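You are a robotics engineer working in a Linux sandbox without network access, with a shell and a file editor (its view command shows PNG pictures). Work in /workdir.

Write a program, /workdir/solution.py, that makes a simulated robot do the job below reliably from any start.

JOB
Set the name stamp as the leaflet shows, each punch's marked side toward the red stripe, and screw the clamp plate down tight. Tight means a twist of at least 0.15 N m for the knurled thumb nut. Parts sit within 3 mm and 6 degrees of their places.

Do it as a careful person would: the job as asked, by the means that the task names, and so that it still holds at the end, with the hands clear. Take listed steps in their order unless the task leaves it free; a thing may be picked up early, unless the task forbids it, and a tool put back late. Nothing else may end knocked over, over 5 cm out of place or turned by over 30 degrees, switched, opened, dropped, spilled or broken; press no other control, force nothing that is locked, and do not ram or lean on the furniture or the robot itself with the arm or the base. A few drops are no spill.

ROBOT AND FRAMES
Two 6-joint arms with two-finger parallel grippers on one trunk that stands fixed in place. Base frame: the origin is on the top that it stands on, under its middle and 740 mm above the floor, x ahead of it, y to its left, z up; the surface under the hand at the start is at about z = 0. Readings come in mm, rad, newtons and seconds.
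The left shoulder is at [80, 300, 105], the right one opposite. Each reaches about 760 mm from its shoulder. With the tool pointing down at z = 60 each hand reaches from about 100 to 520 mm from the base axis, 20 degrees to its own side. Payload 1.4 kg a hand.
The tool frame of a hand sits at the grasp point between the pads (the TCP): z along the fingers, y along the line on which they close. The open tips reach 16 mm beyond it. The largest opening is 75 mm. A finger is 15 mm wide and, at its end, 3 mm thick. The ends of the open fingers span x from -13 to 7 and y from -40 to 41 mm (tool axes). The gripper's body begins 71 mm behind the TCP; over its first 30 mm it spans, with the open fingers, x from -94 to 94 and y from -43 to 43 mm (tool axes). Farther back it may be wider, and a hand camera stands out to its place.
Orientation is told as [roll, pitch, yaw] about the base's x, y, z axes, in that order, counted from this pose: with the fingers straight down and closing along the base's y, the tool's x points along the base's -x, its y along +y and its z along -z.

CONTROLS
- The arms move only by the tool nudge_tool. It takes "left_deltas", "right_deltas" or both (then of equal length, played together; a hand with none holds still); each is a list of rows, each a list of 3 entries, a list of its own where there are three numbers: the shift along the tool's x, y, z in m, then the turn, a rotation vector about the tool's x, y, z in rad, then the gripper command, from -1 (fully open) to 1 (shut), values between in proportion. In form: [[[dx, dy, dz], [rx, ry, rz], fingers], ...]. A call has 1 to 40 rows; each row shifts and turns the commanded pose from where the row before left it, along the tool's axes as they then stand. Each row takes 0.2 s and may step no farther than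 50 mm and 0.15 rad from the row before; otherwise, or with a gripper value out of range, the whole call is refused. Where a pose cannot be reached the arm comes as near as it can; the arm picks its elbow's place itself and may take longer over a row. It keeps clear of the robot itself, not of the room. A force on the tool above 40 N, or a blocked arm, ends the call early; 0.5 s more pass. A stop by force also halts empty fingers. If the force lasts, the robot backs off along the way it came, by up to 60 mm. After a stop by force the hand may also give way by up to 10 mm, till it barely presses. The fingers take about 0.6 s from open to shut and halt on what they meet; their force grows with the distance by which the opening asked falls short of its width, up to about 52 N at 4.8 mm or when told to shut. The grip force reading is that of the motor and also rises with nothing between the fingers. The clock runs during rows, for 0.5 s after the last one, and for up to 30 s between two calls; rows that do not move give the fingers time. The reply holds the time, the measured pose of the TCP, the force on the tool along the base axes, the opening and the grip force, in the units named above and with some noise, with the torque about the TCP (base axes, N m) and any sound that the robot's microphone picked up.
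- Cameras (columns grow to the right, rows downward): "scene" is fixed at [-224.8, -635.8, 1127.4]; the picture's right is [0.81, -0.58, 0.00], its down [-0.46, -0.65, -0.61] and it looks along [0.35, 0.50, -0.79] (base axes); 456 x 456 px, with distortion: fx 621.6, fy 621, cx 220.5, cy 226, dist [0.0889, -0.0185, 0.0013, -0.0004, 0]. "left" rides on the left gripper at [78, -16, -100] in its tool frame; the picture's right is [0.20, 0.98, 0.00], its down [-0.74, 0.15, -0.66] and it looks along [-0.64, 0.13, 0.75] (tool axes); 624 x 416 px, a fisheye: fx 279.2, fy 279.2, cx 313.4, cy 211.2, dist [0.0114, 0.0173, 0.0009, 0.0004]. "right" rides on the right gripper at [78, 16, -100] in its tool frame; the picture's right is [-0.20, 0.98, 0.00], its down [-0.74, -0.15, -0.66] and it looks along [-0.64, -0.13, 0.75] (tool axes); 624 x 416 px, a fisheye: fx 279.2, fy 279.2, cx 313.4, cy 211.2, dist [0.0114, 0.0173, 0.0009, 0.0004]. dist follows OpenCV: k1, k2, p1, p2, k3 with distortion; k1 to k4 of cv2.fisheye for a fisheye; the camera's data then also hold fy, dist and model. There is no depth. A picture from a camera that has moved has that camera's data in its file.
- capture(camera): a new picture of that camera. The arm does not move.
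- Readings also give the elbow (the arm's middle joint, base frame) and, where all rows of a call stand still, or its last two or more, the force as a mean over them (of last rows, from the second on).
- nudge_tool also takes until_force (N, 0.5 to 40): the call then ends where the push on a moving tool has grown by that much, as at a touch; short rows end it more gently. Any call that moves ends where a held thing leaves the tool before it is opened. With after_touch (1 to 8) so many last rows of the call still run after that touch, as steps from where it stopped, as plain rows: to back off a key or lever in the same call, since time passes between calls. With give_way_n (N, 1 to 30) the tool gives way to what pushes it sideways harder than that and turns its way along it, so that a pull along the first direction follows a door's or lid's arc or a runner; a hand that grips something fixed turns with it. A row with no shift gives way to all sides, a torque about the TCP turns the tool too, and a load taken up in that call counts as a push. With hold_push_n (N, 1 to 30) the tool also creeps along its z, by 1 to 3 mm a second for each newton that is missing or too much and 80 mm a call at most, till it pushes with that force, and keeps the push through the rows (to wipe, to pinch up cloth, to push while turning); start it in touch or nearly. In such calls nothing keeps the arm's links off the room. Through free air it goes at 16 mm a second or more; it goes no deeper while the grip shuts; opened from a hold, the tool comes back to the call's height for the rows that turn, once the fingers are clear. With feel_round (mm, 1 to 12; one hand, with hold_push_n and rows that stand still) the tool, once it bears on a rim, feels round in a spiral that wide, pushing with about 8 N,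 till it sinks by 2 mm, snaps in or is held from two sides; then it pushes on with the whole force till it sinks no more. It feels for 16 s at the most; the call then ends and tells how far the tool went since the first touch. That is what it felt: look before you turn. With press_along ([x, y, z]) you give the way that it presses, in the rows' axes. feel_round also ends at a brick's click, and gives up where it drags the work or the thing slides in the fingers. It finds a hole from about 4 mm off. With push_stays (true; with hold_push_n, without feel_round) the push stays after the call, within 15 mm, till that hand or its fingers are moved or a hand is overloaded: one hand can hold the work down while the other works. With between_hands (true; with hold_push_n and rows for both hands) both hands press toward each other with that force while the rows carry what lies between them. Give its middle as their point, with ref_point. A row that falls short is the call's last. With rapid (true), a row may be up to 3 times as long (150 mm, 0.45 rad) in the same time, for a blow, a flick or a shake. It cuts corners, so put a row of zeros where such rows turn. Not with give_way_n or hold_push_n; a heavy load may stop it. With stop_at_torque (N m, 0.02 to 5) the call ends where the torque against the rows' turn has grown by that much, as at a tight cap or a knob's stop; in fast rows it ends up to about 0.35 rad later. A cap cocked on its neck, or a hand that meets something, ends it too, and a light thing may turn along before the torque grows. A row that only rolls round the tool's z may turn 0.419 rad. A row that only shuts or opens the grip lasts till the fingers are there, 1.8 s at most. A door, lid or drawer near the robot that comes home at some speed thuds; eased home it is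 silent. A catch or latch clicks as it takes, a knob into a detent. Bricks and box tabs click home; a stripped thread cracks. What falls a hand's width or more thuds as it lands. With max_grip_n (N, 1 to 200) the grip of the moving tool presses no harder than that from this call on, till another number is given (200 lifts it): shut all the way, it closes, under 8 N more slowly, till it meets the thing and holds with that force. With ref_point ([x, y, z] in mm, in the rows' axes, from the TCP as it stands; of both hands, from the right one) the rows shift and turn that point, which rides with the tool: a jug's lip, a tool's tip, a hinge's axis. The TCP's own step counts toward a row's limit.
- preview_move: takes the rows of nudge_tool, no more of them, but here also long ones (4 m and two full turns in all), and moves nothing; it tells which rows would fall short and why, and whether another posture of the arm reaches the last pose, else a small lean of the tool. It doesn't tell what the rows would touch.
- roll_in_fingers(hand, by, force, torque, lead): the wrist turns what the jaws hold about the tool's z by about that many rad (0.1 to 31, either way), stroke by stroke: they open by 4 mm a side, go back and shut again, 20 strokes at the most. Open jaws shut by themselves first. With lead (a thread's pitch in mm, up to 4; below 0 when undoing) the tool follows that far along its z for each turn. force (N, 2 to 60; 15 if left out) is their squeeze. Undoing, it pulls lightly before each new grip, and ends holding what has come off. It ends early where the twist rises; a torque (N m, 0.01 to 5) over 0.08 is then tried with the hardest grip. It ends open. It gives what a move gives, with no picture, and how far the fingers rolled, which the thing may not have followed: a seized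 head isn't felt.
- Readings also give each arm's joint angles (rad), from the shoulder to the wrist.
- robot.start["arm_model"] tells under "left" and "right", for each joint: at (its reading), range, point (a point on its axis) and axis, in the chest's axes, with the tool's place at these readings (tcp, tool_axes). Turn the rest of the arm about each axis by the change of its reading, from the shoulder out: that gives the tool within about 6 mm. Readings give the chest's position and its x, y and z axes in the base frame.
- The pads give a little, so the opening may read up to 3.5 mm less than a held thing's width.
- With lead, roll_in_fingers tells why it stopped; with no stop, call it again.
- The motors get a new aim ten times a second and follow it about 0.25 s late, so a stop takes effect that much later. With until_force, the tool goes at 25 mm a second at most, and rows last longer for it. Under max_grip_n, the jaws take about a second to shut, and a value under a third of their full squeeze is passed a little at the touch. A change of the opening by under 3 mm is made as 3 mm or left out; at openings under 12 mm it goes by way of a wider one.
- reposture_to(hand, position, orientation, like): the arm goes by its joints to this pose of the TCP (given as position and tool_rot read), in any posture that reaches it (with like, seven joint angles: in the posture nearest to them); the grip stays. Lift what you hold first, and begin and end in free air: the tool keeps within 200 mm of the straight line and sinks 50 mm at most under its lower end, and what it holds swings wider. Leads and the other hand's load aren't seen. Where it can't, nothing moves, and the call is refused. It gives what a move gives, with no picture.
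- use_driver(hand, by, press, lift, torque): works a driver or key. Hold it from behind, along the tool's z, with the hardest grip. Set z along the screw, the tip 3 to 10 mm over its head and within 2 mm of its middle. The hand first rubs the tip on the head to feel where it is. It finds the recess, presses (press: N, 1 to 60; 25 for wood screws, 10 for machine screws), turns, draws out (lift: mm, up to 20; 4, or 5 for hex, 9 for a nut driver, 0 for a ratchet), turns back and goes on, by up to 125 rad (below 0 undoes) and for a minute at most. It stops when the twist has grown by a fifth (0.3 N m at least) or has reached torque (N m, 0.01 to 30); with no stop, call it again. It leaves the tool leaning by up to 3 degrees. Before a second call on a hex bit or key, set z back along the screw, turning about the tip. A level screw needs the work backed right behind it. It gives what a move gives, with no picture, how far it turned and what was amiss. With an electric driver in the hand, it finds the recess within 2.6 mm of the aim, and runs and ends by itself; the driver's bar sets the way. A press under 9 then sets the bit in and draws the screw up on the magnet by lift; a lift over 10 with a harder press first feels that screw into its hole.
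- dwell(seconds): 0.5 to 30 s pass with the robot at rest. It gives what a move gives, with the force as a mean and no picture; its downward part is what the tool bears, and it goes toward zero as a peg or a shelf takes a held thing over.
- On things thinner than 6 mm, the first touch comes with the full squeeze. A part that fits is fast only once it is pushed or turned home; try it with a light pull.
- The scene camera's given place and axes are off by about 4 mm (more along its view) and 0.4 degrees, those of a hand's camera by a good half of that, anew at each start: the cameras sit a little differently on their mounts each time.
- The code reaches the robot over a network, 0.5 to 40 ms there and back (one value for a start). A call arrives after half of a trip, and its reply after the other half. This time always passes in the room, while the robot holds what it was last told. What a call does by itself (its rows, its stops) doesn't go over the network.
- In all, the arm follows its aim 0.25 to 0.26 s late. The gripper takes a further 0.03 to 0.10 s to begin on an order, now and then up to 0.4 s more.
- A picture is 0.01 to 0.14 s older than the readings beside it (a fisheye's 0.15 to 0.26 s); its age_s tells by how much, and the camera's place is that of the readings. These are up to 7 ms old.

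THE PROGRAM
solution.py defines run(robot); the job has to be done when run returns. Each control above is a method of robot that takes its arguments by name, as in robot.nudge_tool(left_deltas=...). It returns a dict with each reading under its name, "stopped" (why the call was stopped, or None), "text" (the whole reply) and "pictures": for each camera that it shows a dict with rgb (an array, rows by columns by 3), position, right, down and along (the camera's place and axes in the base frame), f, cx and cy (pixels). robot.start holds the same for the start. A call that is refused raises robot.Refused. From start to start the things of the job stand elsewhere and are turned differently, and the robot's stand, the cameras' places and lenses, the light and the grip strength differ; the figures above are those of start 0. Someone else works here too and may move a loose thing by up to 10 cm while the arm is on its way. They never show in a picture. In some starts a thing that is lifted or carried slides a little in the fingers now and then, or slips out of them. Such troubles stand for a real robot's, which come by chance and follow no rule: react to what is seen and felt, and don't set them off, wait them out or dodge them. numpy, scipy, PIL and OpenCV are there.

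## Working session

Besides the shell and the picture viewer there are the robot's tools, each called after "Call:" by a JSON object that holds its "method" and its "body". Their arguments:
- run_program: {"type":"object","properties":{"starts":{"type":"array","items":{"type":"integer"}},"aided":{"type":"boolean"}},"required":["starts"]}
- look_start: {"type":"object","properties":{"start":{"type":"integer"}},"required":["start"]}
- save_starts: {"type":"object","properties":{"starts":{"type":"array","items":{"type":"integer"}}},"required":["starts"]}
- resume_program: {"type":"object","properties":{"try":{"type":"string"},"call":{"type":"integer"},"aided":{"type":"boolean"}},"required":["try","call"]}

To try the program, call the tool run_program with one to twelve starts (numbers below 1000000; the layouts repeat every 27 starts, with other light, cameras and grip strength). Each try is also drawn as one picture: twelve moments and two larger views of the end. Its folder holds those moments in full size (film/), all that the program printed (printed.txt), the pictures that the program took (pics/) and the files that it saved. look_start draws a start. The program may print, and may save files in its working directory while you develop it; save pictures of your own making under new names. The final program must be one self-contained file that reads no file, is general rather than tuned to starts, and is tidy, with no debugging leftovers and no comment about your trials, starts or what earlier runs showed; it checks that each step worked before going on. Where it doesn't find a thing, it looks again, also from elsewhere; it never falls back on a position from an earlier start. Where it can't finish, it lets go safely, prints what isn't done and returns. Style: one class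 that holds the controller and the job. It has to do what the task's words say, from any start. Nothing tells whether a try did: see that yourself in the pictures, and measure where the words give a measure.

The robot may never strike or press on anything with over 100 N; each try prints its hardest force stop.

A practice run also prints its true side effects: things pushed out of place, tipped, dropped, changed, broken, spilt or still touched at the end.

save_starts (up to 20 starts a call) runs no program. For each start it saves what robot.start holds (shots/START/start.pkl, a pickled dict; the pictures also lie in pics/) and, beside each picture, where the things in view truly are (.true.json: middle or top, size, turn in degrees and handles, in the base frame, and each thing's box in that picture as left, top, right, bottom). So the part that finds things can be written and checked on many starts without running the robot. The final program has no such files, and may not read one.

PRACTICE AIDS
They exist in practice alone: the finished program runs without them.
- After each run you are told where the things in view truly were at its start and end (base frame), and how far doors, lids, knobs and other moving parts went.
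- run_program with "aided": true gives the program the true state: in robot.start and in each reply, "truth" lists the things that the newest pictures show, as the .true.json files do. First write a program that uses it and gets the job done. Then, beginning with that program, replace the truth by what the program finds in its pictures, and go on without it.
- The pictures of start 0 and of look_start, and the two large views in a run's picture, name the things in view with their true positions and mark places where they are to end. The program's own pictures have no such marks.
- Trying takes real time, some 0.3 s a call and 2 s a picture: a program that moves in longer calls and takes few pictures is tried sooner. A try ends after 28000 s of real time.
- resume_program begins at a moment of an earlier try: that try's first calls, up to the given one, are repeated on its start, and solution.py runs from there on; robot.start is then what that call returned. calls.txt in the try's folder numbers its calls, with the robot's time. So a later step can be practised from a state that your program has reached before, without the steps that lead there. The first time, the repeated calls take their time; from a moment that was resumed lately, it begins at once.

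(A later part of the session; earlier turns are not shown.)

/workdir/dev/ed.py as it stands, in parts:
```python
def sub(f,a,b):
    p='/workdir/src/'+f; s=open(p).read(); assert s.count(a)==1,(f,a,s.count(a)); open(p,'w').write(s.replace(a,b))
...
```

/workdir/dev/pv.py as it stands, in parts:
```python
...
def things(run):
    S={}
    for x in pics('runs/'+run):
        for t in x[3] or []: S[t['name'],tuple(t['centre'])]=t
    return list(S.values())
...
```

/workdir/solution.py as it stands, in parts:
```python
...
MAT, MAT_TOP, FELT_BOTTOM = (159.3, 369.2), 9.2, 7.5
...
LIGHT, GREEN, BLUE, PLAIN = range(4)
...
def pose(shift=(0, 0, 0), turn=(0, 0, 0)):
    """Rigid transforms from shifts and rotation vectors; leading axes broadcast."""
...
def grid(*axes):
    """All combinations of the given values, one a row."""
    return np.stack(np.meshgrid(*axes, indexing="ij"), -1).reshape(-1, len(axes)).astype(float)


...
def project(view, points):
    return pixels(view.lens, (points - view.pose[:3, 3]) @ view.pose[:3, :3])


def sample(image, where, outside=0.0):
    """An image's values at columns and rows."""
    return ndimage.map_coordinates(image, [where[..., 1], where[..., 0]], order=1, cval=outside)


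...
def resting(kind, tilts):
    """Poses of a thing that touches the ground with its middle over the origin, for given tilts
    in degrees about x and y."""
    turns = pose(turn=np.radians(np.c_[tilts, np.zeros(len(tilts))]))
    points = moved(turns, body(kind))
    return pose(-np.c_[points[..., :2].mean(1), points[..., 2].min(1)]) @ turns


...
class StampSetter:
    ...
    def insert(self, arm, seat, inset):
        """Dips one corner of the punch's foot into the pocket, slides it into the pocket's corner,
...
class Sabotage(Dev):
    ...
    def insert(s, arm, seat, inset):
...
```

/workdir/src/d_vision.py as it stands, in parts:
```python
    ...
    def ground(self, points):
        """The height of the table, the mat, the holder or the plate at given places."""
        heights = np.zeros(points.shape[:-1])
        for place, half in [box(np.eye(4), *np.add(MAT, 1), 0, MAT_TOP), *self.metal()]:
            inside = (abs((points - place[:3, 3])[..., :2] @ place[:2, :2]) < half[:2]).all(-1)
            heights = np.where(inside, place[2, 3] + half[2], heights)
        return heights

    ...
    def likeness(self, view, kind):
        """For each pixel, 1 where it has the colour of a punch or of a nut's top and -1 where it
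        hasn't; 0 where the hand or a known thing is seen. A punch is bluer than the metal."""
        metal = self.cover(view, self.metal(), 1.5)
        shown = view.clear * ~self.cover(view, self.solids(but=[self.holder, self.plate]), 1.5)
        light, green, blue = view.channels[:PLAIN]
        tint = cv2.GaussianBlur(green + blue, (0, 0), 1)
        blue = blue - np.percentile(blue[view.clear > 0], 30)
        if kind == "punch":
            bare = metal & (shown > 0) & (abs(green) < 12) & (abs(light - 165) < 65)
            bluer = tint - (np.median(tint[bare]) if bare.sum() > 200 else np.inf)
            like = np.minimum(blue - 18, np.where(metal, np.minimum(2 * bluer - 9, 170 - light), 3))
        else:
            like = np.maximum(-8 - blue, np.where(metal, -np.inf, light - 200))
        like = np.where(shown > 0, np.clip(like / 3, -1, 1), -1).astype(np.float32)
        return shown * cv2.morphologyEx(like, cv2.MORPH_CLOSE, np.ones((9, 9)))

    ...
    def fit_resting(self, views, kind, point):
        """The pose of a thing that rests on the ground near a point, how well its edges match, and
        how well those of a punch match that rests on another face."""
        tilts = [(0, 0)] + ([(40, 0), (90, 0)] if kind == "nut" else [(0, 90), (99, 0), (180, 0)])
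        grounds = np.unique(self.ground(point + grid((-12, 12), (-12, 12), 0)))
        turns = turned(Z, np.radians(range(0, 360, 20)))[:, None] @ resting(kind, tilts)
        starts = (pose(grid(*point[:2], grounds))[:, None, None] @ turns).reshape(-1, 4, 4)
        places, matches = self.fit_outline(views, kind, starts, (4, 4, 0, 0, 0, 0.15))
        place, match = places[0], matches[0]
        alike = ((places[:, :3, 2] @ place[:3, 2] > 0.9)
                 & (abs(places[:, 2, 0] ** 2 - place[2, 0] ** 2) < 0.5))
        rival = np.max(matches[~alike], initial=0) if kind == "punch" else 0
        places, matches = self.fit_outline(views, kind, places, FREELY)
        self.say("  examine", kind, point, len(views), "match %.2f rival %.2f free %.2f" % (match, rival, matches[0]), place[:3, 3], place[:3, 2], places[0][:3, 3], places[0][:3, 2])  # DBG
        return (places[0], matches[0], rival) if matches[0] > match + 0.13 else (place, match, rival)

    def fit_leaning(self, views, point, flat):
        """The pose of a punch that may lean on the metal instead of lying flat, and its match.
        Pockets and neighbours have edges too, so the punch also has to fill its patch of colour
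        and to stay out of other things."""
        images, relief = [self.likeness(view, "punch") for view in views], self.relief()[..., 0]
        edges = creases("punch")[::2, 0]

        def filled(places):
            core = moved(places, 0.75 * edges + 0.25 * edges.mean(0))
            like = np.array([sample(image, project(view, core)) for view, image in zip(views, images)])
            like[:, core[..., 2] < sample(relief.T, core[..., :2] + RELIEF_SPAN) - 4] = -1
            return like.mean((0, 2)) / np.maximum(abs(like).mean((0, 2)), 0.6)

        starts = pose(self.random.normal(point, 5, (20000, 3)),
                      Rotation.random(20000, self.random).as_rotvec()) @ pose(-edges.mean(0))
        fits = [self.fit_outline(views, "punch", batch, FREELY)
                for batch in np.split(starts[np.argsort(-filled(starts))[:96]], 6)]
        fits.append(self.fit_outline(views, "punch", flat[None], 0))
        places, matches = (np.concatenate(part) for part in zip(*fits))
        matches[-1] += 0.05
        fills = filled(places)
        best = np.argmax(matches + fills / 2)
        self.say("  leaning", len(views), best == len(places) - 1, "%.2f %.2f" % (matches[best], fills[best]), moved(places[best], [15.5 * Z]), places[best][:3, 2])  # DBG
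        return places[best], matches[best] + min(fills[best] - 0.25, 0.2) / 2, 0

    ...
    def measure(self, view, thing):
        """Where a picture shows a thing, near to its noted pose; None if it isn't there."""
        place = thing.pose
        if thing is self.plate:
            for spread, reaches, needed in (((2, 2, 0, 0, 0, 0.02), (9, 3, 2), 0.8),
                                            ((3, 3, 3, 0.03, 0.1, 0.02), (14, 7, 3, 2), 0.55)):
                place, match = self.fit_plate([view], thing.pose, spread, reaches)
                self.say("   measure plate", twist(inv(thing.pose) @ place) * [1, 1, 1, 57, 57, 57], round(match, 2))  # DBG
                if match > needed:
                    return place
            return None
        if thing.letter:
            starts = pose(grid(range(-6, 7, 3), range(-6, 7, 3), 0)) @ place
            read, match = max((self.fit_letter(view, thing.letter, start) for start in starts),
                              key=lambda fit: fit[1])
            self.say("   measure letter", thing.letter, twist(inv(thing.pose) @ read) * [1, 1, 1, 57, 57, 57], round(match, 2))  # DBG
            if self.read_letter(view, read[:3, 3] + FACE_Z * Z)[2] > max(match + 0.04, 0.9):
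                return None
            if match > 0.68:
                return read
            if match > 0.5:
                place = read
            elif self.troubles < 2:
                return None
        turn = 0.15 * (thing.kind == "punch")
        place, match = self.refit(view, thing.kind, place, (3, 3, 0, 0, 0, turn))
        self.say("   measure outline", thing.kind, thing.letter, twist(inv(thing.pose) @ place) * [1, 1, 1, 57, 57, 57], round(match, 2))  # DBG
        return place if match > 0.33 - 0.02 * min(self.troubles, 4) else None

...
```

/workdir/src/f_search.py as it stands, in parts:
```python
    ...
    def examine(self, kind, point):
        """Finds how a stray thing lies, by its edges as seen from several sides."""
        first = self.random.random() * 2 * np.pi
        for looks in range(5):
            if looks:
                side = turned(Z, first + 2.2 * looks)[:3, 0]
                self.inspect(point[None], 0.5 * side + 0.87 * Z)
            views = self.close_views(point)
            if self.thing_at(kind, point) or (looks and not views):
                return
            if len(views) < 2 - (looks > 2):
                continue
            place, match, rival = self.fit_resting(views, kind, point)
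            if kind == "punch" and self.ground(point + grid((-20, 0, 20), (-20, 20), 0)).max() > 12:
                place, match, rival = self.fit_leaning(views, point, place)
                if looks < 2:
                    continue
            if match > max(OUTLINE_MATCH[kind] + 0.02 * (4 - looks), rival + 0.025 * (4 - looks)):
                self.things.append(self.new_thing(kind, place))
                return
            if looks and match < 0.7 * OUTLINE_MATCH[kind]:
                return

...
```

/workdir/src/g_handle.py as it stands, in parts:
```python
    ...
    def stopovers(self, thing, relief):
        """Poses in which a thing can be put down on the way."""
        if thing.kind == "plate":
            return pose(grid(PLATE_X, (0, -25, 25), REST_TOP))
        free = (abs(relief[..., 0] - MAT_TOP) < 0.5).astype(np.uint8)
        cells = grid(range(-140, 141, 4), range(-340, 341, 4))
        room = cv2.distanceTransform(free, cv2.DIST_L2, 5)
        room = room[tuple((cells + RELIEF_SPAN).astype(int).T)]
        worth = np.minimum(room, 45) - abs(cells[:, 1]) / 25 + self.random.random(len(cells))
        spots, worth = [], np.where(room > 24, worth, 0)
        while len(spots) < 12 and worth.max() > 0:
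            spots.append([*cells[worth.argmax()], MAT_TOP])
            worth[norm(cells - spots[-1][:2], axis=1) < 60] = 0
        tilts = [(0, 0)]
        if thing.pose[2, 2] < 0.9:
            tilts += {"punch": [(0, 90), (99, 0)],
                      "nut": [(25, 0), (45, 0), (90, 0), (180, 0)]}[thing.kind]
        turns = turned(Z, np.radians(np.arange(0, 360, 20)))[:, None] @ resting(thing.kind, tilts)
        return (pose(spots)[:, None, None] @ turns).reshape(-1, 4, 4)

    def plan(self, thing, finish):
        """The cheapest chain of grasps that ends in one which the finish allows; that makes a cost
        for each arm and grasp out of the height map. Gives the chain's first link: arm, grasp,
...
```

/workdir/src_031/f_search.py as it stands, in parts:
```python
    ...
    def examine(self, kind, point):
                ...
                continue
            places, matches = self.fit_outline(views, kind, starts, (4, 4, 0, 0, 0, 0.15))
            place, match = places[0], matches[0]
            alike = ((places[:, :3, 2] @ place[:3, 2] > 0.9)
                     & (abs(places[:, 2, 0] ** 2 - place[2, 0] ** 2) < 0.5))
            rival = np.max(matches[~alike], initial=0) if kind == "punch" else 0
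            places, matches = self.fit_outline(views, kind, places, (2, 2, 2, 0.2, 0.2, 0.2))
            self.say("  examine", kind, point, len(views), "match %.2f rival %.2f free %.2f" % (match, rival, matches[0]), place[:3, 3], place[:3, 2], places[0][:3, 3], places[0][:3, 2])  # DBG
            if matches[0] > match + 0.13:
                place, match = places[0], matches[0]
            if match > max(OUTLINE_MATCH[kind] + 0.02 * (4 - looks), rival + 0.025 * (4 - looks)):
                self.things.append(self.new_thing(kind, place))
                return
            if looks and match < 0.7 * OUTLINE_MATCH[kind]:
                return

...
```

```bash
cd /workdir; grep -n -E "SABOT|TROUBLE|strays punch|examine|leaning|stance|things|rescue|measure outline" runs/036_start158/log.txt | awk 'BEGIN{p=0} /SABOTAGE punch A/{c++} c>=1{print}' | cut -c1-230 | head -70
```

```text
264:571 1031 SABOTAGE punch A [ 23.73 -24.62  52.12]
265:572 1032 TROUBLE punch 3 of line 2 sabotage
267:579 1041 strays punch [([28.0, -26.0], 43)]
268:579 1041   examine punch [ 28.   -26.37  42.5 ] 2 match 0.35 rival 0.30 free 0.38 [ 14.18 -12.62  37.92] [-0.01 -0.99 -0.16] [ 13.5  -14.94  34.01] [ 0.02 -1.    0.09]
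269:579 1041   leaning 2 False 0.35 0.47 [[ 34.89 -26.75  48.58]] [0.86 0.02 0.52]
270:581 1044   examine punch [ 28.   -26.37  42.5 ] 3 match 0.28 rival 0.25 free 0.31 [ 11.4  -14.94  35.  ] [ 0.16 -0.99  0.  ] [ 10.64 -15.4   35.48] [ 0.15 -0.99  0.04]
271:581 1044   leaning 3 False 0.37 0.43 [[ 35.06 -27.29  52.22]] [ 0.8  -0.01  0.6 ]
272:583 1050   examine punch [ 28.   -26.37  42.5 ] 3 match 0.26 rival 0.24 free 0.35 [ 13.12 -20.2   27.5 ] [0. 0. 1.] [ 13.57 -19.54  29.62] [ 0.01 -0.03  1.  ]
273:583 1050   leaning 3 False 0.29 0.42 [[ 34.23 -26.41  48.46]] [ 0.93 -0.07  0.36]
274:585 1055   examine punch [ 28.   -26.37  42.5 ] 3 match 0.33 rival 0.29 free 0.37 [ 15.12 -14.89  35.  ] [ 0.04 -1.    0.  ] [ 14.97 -14.85  35.97] [ 0.   -1.   -0.01]
275:585 1055   leaning 3 False 0.24 0.16 [[ 34.41 -27.28  53.01]] [0.82 0.05 0.58]
277:585 1055   stance S [ 93.02 -48.04   9.2 ] 0.12 0.14 [ 71.41 -55.08   4.11] [0.4  0.11 0.91]
278:585 1055 things S(82,-133) L(-19,-228) E(-19,-180) S(93,-48) S(-60,-308) K(-19,-276) nut(121,228) nut(132,-110)
279:627 1139 strays punch [([28.0, -23.0], 28)]
280:627 1139   examine punch [ 27.79 -22.64  42.5 ] 3 match 0.23 rival 0.23 free 0.25 [  7.67 -18.51  37.92] [ 0.99 -0.01 -0.16] [ 16.87 -15.62  35.95] [-0.11 -0.99  0.07]
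281:627 1139   leaning 3 False 0.19 0.22 [[ 33.66 -25.83  55.51]] [0.64 0.07 0.77]
282:629 1143   examine punch [ 27.79 -22.64  42.5 ] 3 match 0.26 rival 0.26 free 0.29 [ 11.04 -14.6   35.  ] [ 0.15 -0.99  0.  ] [  7.72 -19.08  38.69] [ 0.98  0.03 -0.21]
283:629 1143   leaning 3 False 0.32 0.45 [[ 34.52 -27.36  53.07]] [0.71 0.03 0.7 ]
284:631 1147   examine punch [ 27.79 -22.64  42.5 ] 3 match 0.29 rival 0.29 free 0.30 [  8.08 -18.5   35.  ] [ 0.99 -0.14  0.  ] [  7.68 -18.67  35.67] [ 0.99 -0.12 -0.06]
285:631 1147   leaning 3 False 0.32 0.44 [[ 35.14 -27.32  54.41]] [0.7  0.05 0.71]
287:631 1147   stance S [ 93.02 -48.04   9.2 ] 0.11 0.14 [ 67.97 -61.01  20.55] [0.55 0.14 0.83]
288:631 1147 things S(82,-133) L(-19,-228) E(-19,-180) S(93,-48) S(-60,-308) K(-19,-276) nut(121,228) nut(132,-110) punch~(24,-28)
290:631 1147   rescue punch [ 33.39 -27.45  63.39] 5.8 right 330.0243082596077 15.0 0.0 26.48035917101598
291:634 1156    measure outline punch None [ 0.68  0.11 -0.59  1.5   1.21  1.95] 0.53
295:648 1175 strays punch []
297:648 1175 things S(82,-133) L(-19,-228) E(-19,-180) S(93,-48) S(-60,-308) K(-19,-276) nut(121,228) nut(132,-110)
298:685 1252 strays punch [([27.0, -14.0], 22)]
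299:685 1252   examine punch [ 26.73 -14.09  42.5 ] 3 match 0.22 rival 0.20 free 0.24 [  7.37 -19.96  37.92] [ 0.99  0.06 -0.16] [  7.23 -20.26  38.26] [ 0.97  0.07 -0.24]
300:685 1252   leaning 3 False 0.20 0.15 [[ 25.25 -23.98  47.18]] [-0.97  0.24  0.03]
301:687 1257   examine punch [ 26.73 -14.09  42.5 ] 3 match 0.26 rival 0.22 free 0.29 [ 15.01 -11.29  37.92] [ 0.06 -0.99 -0.16] [ 16.7  -11.66  35.79] [-0.14 -0.98 -0.14]
302:687 1257   leaning 3 False 0.23 0.30 [[ 32.36 -30.63  51.33]] [ 0.84 -0.5   0.19]
303:689 1261   examine punch [ 26.73 -14.09  42.5 ] 3 match 0.20 rival 0.19 free 0.26 [  7.34 -19.12  37.92] [ 0.98  0.13 -0.16] [ 13.27 -10.31  36.3 ] [ 0.23 -0.95 -0.22]
304:689 1261   leaning 3 False 0.25 0.31 [[ 35.49 -32.59  51.48]] [ 0.6  -0.63  0.5 ]
305:691 1269   examine punch [ 26.73 -14.09  42.5 ] 3 match 0.25 rival 0.24 free 0.29 [ 14.3  -20.49  27.5 ] [0. 0. 1.] [ 13.32 -18.92  27.17] [ 0.02 -0.07  1.  ]
306:691 1269   leaning 3 False 0.22 0.55 [[ 33.83 -28.64  54.2 ]] [ 0.69 -0.63  0.35]
307:693 1273   examine punch [ 26.73 -14.09  42.5 ] 3 match 0.35 rival 0.32 free 0.39 [ 15.54 -17.4   57.5 ] [-0.  0. -1.] [ 15.2  -19.63  27.15] [-0.04 -0.04  1.  ]
308:693 1273   leaning 3 False 0.16 0.67 [[ 33.17 -33.39  47.19]] [ 0.46 -0.77  0.44]
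310:693 1273   stance S [ 93.02 -48.04   9.2 ] 0.07 0.13 [ 67.78 -49.41  14.38] [0.81 0.15 0.57]
311:693 1273 things S(82,-133) L(-19,-228) E(-19,-180) S(93,-48) S(-60,-308) K(-19,-276) nut(121,228) nut(132,-110)
312:693 1273 TROUBLE punch 3 of line 2 no punch A was found
314:701 1287 strays punch []
316:701 1287   stance S [ 93.02 -48.04   9.2 ] 0.08 0.13 [ 70.8  -51.39   7.44] [0.92 0.07 0.39]
317:701 1287 things S(82,-133) L(-19,-228) E(-19,-180) S(93,-48) S(-60,-308) K(-19,-276) nut(121,228) nut(132,-110)
318:738 1362 strays punch []
320:738 1362   stance S [ 93.02 -48.04   9.2 ] 0.06 0.11 [ 66.63 -60.22  19.84] [0.7  0.3  0.65]
321:738 1362 things S(82,-133) L(-19,-228) E(-19,-180) S(93,-48) S(-60,-308) K(-19,-276) nut(121,228) nut(132,-110)
322:738 1362 TROUBLE punch 3 of line 2 no punch A was found
324:779 1457 strays punch []
326:779 1457   stance S [ 93.02 -48.04   9.2 ] 0.06 0.09 [ 94.82 -41.7    7.76] [-0.2  -0.18  0.96]
327:779 1457 things S(82,-133) L(-19,-228) E(-19,-180) S(93,-48) S(-60,-308) K(-19,-276) nut(121,228) nut(132,-110)
328:779 1457 TROUBLE punch 3 of line 2 no punch A was found
330:818 1545 strays punch []
332:818 1545   stance S [ 93.02 -48.04   9.2 ] 0.05 0.11 [ 66.79 -66.77  12.61] [0.61 0.42 0.67]
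333:818 1545 things S(82,-133) L(-19,-228) E(-19,-180) S(93,-48) S(-60,-308) K(-19,-276) nut(121,228) nut(132,-110)
334:818 1545 TROUBLE punch 3 of line 2 no punch A was found
336:826 1557 strays punch [([29.0, -30.0], 43)]
337:826 1557   examine punch [ 29.44 -30.28  42.5 ] 2 match 0.36 rival 0.31 free 0.41 [ 15.51 -35.57  57.5 ] [ 0. -0. -1.] [ 14.9  -35.94  54.46] [ 0.08 -0.02 -1.  ]
338:826 1557   leaning 2 False 0.23 0.52 [[ 28.04 -26.12  56.73]] [ 0.45 -0.2   0.87]
339:828 1561   examine punch [ 29.44 -30.28  42.5 ] 3 match 0.30 rival 0.29 free 0.32 [ 14.86 -35.64  57.5 ] [ 0. -0. -1.] [ 15.65 -34.43  50.15] [-0.05 -0.21 -0.98]
340:828 1561   leaning 3 False 0.23 0.47 [[ 29.61 -27.31  43.63]] [ 0.15 -0.11 -0.98]
341:830 1565   examine punch [ 29.44 -30.28  42.5 ] 3 match 0.27 rival 0.24 free 0.32 [ 15.78 -44.69  37.92] [ 0.07  0.98 -0.16] [ 14.25 -35.97  53.93] [-0.31  0.   -0.95]
342:830 1565   leaning 3 False 0.28 0.43 [[ 27.18 -26.25  48.66]] [-0.26  0.19  0.95]
343:832 1569   examine punch [ 29.44 -30.28  42.5 ] 3 match 0.32 rival 0.28 free 0.36 [ 34.48 -33.8   27.5 ] [0. 0. 1.] [ 33.56 -31.    26.99] [ 0.04 -0.09  1.  ]
344:832 1569   leaning 3 False 0.24 0.50 [[ 34.37 -32.05  51.16]] [ 0.65 -0.67  0.36]
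345:834 1574   examine punch [ 29.44 -30.28  42.5 ] 3 match 0.30 rival 0.23 free 0.36 [ 14.97 -12.89  37.92] [ 0.05 -0.99 -0.16] [ 15.53 -14.15  39.58] [ 0.03 -1.   -0.01]
346:834 1574   leaning 3 False 0.25 0.42 [[ 36.48 -29.24  49.48]] [ 0.7  -0.65  0.3 ]
348:834 1574   stance S [ 93.02 -48.04   9.2 ] 0.10 0.24 [ 70.14 -25.11  13.81] [-0.04 -0.8   0.6 ]
349:834 1574 things S(82,-133) L(-19,-228) E(-19,-180) S(93,-48) S(-60,-308) K(-19,-276) nut(121,228) nut(132,-110) punch~(26,-19)
351:834 1574   rescue punch [ 34.74 -27.61  54.88] 8.2 right 60.00441968356504 10.0 6.0 21.689507897406184
352:837 1582    measure outline punch None [ 0.71  1.29 -0.67 -4.39  3.3   1.73] 0.43
```

```bash
cd /workdir && grep -n -E "SABOT|TROUBLE|strays punch|examine|leaning|stance|things|rescue|measure|plan" runs/036_start140/log.txt | awk '/SABOTAGE punch B/{c++} c>=1{print}' | cut -c1-200 | head -48
```

```text
192:401 773 SABOTAGE punch B [ -5.07 -46.83  54.36]
193:402 774 TROUBLE punch 1 of line 2 sabotage
195:411 786 strays punch [([-36.0, -60.0], 100)]
196:411 786   examine punch [-35.62 -60.48  24.2 ] 3 match 0.41 rival 0.27 free 0.41 [-22.32 -60.5   16.7 ] [-1.   -0.04  0.  ] [-22.16 -60.48  16.78] [-1.   -0.03  0.05]
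197:413 789   examine punch [-35.62 -60.48  24.2 ] 3 match 0.46 rival 0.29 free 0.50 [-22.2  -61.12  16.7 ] [-1.   -0.02  0.  ] [-22.22 -61.1   15.96] [-1.   -0.03  0.04]
199:413 789 things R(-108,309) K(-19,-276) A(-151,-146) S(133,-133) E(-17,-180) L(-17,-228) nut(120,-89) nut(134,37) punch~(-24,175) punch~(-22,-61)
200:413 789   plan punch [-24. 175.] 30.1 right -50.0 3.0 -> [ -80. -172.] [0. 0. 1.] 1 8
201:413 789   plan punch [-22. -61.] 39.9 left -45.0 6.0 -> [ -8. 220.] [0. 0. 1.] 1 143
202:418 810    measure outline punch None [ 0.    0.5  -0.02  1.93  0.   -0.  ] 0.42
206:430 835 strays punch []
208:430 835 things R(-108,309) K(-19,-276) A(-151,-146) S(133,-133) E(-17,-180) L(-17,-228) nut(120,-89) nut(134,37) punch~(-22,-61) S(-80,-171)
209:430 835   plan punch [-22. -61.] 35.6 left -45.0 4.5 -> [-112.  176.] [0. 0. 1.] 1 52
210:435 848    measure outline punch None [ 0.   -0.17 -3.41  0.06  0.   -0.  ] 0.25
211:435 848 TROUBLE punch 1 of line 2 the punch is no longer where it was seen
213:443 862 strays punch [([-36.0, -61.0], 93)]
214:443 862   examine punch [-35.89 -61.05  24.2 ] 3 match 0.45 rival 0.29 free 0.47 [-22.19 -60.9   16.7 ] [-1.   -0.03  0.  ] [-22.18 -60.74  16.56] [-1.   -0.04  0.03]
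216:443 862 things R(-108,309) K(-19,-276) A(-149,-147) S(133,-133) E(-17,-179) L(-17,-228) nut(120,-89) nut(134,37) S(-79,-171) punch~(-22,-61)
217:449 873 strays punch []
219:449 873 things R(-108,309) K(-19,-276) A(-149,-147) S(133,-133) E(-17,-179) L(-17,-228) nut(120,-89) nut(134,37) S(-79,-171) punch~(-22,-61)
220:449 873   plan punch [-22. -61.] 34.2 right -45.0 4.5 -> [-112. -216.] [0. 0. 1.] 1 40
221:454 884    measure outline punch None [-0.    0.67  0.73  2.74  0.   -0.  ] 0.25
222:454 884 TROUBLE punch 1 of line 2 the punch is no longer where it was seen
224:460 893 strays punch [([-35.0, -61.0], 102)]
225:460 893   examine punch [-35.06 -61.    24.2 ] 2 match 0.56 rival 0.32 free 0.58 [-21.67 -61.03  16.7 ] [-1.   -0.03  0.  ] [-22.14 -60.71  15.15] [-1.   -0.02  0.03]
228:460 893 things R(-108,309) K(-19,-276) A(-149,-147) S(133,-133) E(-17,-179) L(-17,-228) nut(120,-89) nut(134,37) S(-79,-171) punch~(-22,-61)
229:460 893   plan punch [-22. -61.] 35.6 right -45.0 4.5 -> [-108. -220.] [0. 0. 1.] 1 45
230:464 902    measure outline punch None [ 0.    0.21  1.16  1.3   0.   -0.  ] 0.26
231:464 902 TROUBLE punch 1 of line 2 the punch is no longer where it was seen
233:470 911 strays punch [([-35.0, -61.0], 99)]
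234:470 911   examine punch [-35.45 -61.09  24.2 ] 2 match 0.55 rival 0.32 free 0.58 [-22.27 -61.36  16.7 ] [-1. -0.  0.] [-22.29 -61.21  15.94] [-1.   -0.02 -0.02]
236:470 911 things R(-108,309) K(-19,-276) A(-149,-147) S(133,-133) E(-17,-179) L(-17,-228) nut(120,-89) nut(134,37) S(-79,-171) punch~(-22,-61)
237:470 911   plan punch [-22. -61.] 35.3 left -40.0 6.0 -> [  0. 228.] [0. 0. 1.] 1 51
238:475 922    measure outline punch None [ 0.   -3.34 -4.53 -8.82  0.    0.  ] 0.19
239:475 922 TROUBLE punch 1 of line 2 the punch is no longer where it was seen
241:483 936 strays punch [([-36.0, -61.0], 92)]
242:483 936   examine punch [-35.63 -61.24  24.2 ] 3 match 0.44 rival 0.28 free 0.47 [-22.08 -60.88  16.7 ] [-1.   -0.03  0.  ] [-22.18 -60.55  16.87] [-1.   -0.04 -0.01]
244:483 936 things R(-108,309) K(-19,-276) A(-149,-147) S(133,-133) E(-17,-179) L(-17,-228) nut(120,-89) nut(134,37) S(-79,-171) punch~(-22,-61)
245:489 947 strays punch []
247:489 947 things R(-108,309) K(-19,-276) A(-149,-147) S(133,-133) E(-17,-179) L(-17,-228) nut(120,-89) nut(134,37) S(-79,-171) punch~(-22,-61)
248:489 947   plan punch [-22. -61.] 35.6 right -45.0 6.0 -> [-112. -220.] [0. 0. 1.] 1 49
249:494 959    measure outline punch None [ 0.   -0.66  1.36 -0.68  0.    0.  ] 0.28
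253:510 988 strays punch []
255:510 988 things R(-108,309) K(-19,-276) A(-149,-147) S(133,-133) E(-17,-179) L(-17,-228) nut(120,-89) nut(134,37) S(-79,-171) B(-112,-220)
256:510 988   plan B [-112. -220.] 8.2 direct left 25.0 0.0
257:514 1001    measure letter B [-0.05  0.09  0.    0.    0.   -0.95] 0.94
266:533 1032   plan R [-108.  309.] 20.8 left 0.0 0.0 -> [-36. 168.] [0. 0. 1.] 1 1
267:537 1039    measure letter R [ 0.26 -0.05  0.    0.    0.    0.07] 0.98
271:549 1063   plan R [-36. 168.] 8.7 direct left 25.0 1.5
```

```bash
cd /workdir && sed -n '289,297p;350,385p' runs/036_start158/log.txt | cut -c1-200; grep -n -E "^ *(63[2-9]|64[0-4]) " runs/036_start158/calls.txt | cut -c1-160; python3 dev/vw.py 036_start158 tip 6 632-645 835-850
```

```text
631 1147   plan punch [ 24. -28.] inf direct left -135.0 0.0
631 1147   rescue punch [ 33.39 -27.45  63.39] 5.8 right 330.0243082596077 15.0 0.0 26.48035917101598
634 1156    measure outline punch None [ 0.68  0.11 -0.59  1.5   1.21  1.95] 0.53
638 1163    at grasp [-0.68  0.84 -0.37 -0.24  0.06 -0.02]
639 1164    holds 11.1 [-0.33  0.81 -0.33 -0.11  0.05 -0.18]
644 1171    put [-0.25  0.97  0.54]
648 1175 strays punch []
648 1175 strays nut []
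648 1175 things S(82,-133) L(-19,-228) E(-19,-180) S(93,-48) S(-60,-308) K(-19,-276) nut(121,228) nut(132,-110)
834 1574   plan punch [ 26. -19.] inf direct left -135.0 0.0
834 1574   rescue punch [ 34.74 -27.61  54.88] 8.2 right 60.00441968356504 10.0 6.0 21.689507897406184
837 1582    measure outline punch None [ 0.71  1.29 -0.67 -4.39  3.3   1.73] 0.43
840 1588    at grasp [-0.98  0.   -0.13  0.06 -0.16  0.22]
842 1591 TROUBLE punch 3 of line 2 the punch was missed by the fingers
842 1591 == punch 3 of line 2 real 1668 cpu 185 MB 453
850 1601 strays punch []
850 1601 strays nut [([234.0, 220.0], 211)]
850 1601   stance S [ 93.02 -48.04   9.2 ] 0.11 0.16 [ 67.6  -45.72  21.55] [0.64 0.08 0.77]
850 1601 things S(82,-133) L(-19,-228) E(-19,-180) S(93,-48) S(-60,-308) K(-19,-276) nut(121,228) nut(132,-110) A(30,-23)
850 1601   plan A [ 30. -23.] 8.1 direct right 20.0 3.0
852 1609    measure letter A [ 0.43 -0.03  0.    0.    0.    0.75] 0.94
855 1614    at grasp [ 0.97 -0.26  1.63  0.02  0.41  0.03]
856 1615    holds 11.1 [ 0.89 -0.45  1.55  0.01  0.41 -0.02]
861 1624    put [-2.75 -2.29 -0.41]
865 1629 strays punch []
865 1629 strays nut [([231.0, -220.0], 85)]
865 1629 things S(82,-133) L(-19,-228) E(-19,-180) S(93,-48) S(-60,-308) K(-19,-276) nut(121,228) nut(132,-110) A(111,7)
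865 1629   plan A [111.   7.] 6.2 direct right 20.0 0.0
868 1631    measure letter A [-0.23 -0.36  0.    0.    0.    0.77] 0.96
872 1637    at grasp [ 0.34 -0.63  1.1   0.33 -0.03  0.02]
873 1638    holds 11.1 [-0.57 -0.32  0.44  0.28 -0.2   0.07]
879 1648    over [2.77 2.56 2.84] [  9.78 -11.99  -0.08]
880 1650    dipped [ 3.74  2.93 -2.2 ] [  9.96 -11.93   0.16]
881 1652    cornered [-0.28  1.53 -2.75] [ 10.02 -12.14  -0.17]
882 1655    upright [-0.36  0.09 -6.46] [ 0.07 -0.32  0.15]
883 1656    down [ -0.22   0.34 -11.72] [0.06 0.1  0.05]
885 1659 == punch 4 of line 2 real 1728 cpu 190 MB 453
887 1661   mark S [ 93.02 -48.04] -1 0.010577755 0.10
893 1674   mark S [ 93.02 -48.04] 1 0.021486059 0.11
893 1674   plan S [  82. -133.] 4.0 direct right 15.0 0.0
893 1674   plan S [ 93. -48.] 16.8 right 15.0 0.0 -> [ -76. -228.] [0. 0. 1.] 1 1
893 1674   plan S [ -60. -308.] 16.1 right 5.0 0.0 -> [-104. -172.] [0. 0. 1.] 1 1
896 1677    measure letter S [-0.04  0.24  0.    0.    0.   -2.41] 0.97
900 1683    at grasp [-0.52  0.91  0.18 -0.13 -0.11  0.06]
901 1684    holds 11.1 [-0.94  0.91  0.16 -0.2  -0.16  0.29]
632:632 1152.1 s preview_move
633:633 1155.6 s nudge_tool
634:634 1155.7 s capture
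635:635 1158.5 s nudge_tool
636:636 1160.9 s nudge_tool
637:637 1161.8 s nudge_tool
638:638 1162.8 s nudge_tool
639:639 1164.1 s nudge_tool
640:640 1165.7 s nudge_tool
641:641 1167.2 s nudge_tool
642:642 1167.2 s capture
643:643 1169.1 s nudge_tool
644:644 1170.7 s nudge_tool
```

View /workdir/v/a.png

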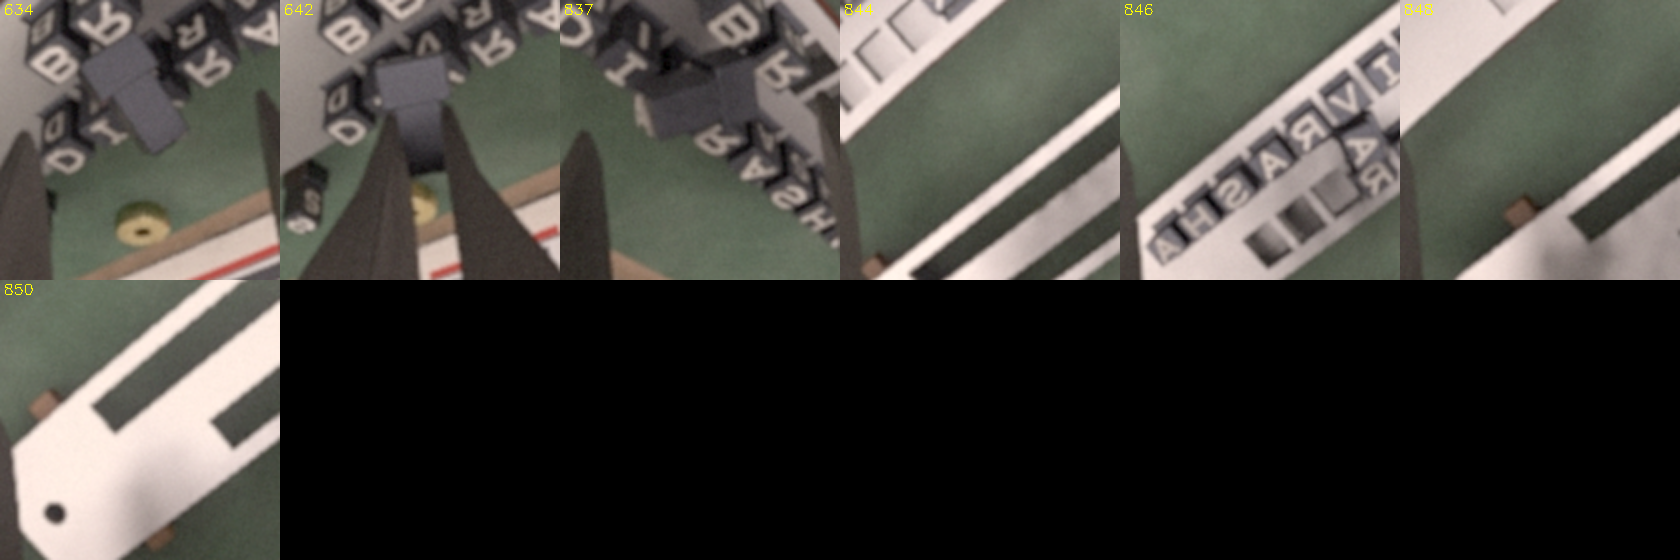

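```bash
cd /workdir && python3 - <<'EOF'
import sys; sys.path.insert(0,'dev')
from ed import *
sub('g_handle.py','''                      "nut": [(25, 0), (45, 0), (90, 0), (180, 0)]}[thing.kind]
''','''                      "nut": [(25, 0), (45, 0), (90, 0), (180, 0)]}[thing.kind]
        if thing.askew:
            # It may also be let go as it hangs in the fingers.
            x, y, z = thing.pose[2, :3]
            tilts.append(np.degrees((y, -x)) / np.sinc(np.arccos(np.clip(z, -0.999, 1)) / np.pi))
''')
sub('d_vision.py','0.33 - 0.02 * min(self.troubles, 4)','0.33 - 0.04 * min(self.troubles, 3)')
EOF
sh build.sh final
python3 - <<'EOF'
import sys; sys.path.insert(0,'/workdir')
from solution import *
for k in range(5):
    P=pose(turn=Rotation.random().as_rotvec()); x,y,z=P[2,:3]
    t=np.degrees((y, -x)) / np.sinc(np.arccos(np.clip(z, -0.999, 1)) / np.pi)
    print(P[2,:3].round(3), resting('punch',[(0,0),t])[1][2,:3].round(3))
EOF
```

```text
long 959 101
long 970 103
unused const BLUE
1999 lines
[ 0.868 -0.208  0.451] [ 0.868 -0.208  0.451]
[-0.914 -0.385  0.125] [-0.914 -0.385  0.125]
[ 0.786 -0.445 -0.429] [ 0.786 -0.445 -0.429]
[ 0.223 -0.59   0.776] [ 0.223 -0.59   0.776]
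[0.664 0.217 0.716] [0.664 0.217 0.716]
```

```bash
cd /workdir && python3 - <<'EOF'
import sys; sys.path.insert(0,'dev')
from ed import *
sub('d_vision.py','view.channels[:PLAIN]','view.channels[[LIGHT, GREEN, BLUE]]')
sub('d_vision.py','''        return (places[0], matches[0], rival) if matches[0] > match + 0.13 else (place, match, rival)
''','''        if matches[0] > match + 0.13:
            place, match = places[0], matches[0]
        return place, match, rival
''')
sub('d_vision.py','''            like = np.array([sample(image, project(view, core)) for view, image in zip(views, images)])
''','''            like = np.array([sample(image, project(view, core))
                             for view, image in zip(views, images)])
''')
sub('d_vision.py','''        """The pose of a punch that may lean on the metal instead of lying flat, and its match.
        Pockets and neighbours have edges too, so the punch also has to fill its patch of colour
        and to stay out of other things."""''','''        """The pose of a punch that may lean on the metal instead of lying flat, and its match.
        Pockets and neighbours have edges too, so the punch also has to fill its patch of colour
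        and to stay out of other things."""''')
sub('d_vision.py','min(fills[best] - 0.25, 0.2) / 2, 0','min(fills[best] - 0.25, 0.2) / 2')
sub('f_search.py','''            if kind == "punch" and self.ground(point + grid((-20, 0, 20), (-20, 20), 0)).max() > 12:
                place, match, rival = self.fit_leaning(views, point, place)
                if looks < 2:
                    continue
''','''            if kind == "punch" and by_metal:
                (place, match), rival = self.fit_leaning(views, point, place), 0
''')
sub('f_search.py','''        first = self.random.random() * 2 * np.pi
        for looks in range(5):''','''        first = self.random.random() * 2 * np.pi
        by_metal = self.ground(point + grid((-20, 0, 20), (-20, 20), 0)).max() > MAT_TOP + 3
        for looks in range(5):''')
sub('f_search.py','if len(views) < 2 - (looks > 2):','if len(views) < 2 - (looks > 2) or (by_metal and looks < 2):')
EOF
sed -n '/def examine/,/def look_over/p' src/f_search.py; sh build.sh final; cp -r src src_036; grep -n "DBG\|say(" solution.py; python3 -m pyflakes solution.py 2>&1 | head
```

```text
    def examine(self, kind, point):
        """Finds how a stray thing lies, by its edges as seen from several sides."""
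        first = self.random.random() * 2 * np.pi
        by_metal = self.ground(point + grid((-20, 0, 20), (-20, 20), 0)).max() > MAT_TOP + 3
        for looks in range(5):
            if looks:
                side = turned(Z, first + 2.2 * looks)[:3, 0]
                self.inspect(point[None], 0.5 * side + 0.87 * Z)
            views = self.close_views(point)
            if self.thing_at(kind, point) or (looks and not views):
                return
            if len(views) < 2 - (looks > 2) or (by_metal and looks < 2):
                continue
            place, match, rival = self.fit_resting(views, kind, point)
            if kind == "punch" and by_metal:
                (place, match), rival = self.fit_leaning(views, point, place), 0
            if match > max(OUTLINE_MATCH[kind] + 0.02 * (4 - looks), rival + 0.025 * (4 - looks)):
                self.things.append(self.new_thing(kind, place))
                return
            if looks and match < 0.7 * OUTLINE_MATCH[kind]:
                return

    def look_over(self, middle, radius):
2001 lines
python3.13: No module named pyflakes
```

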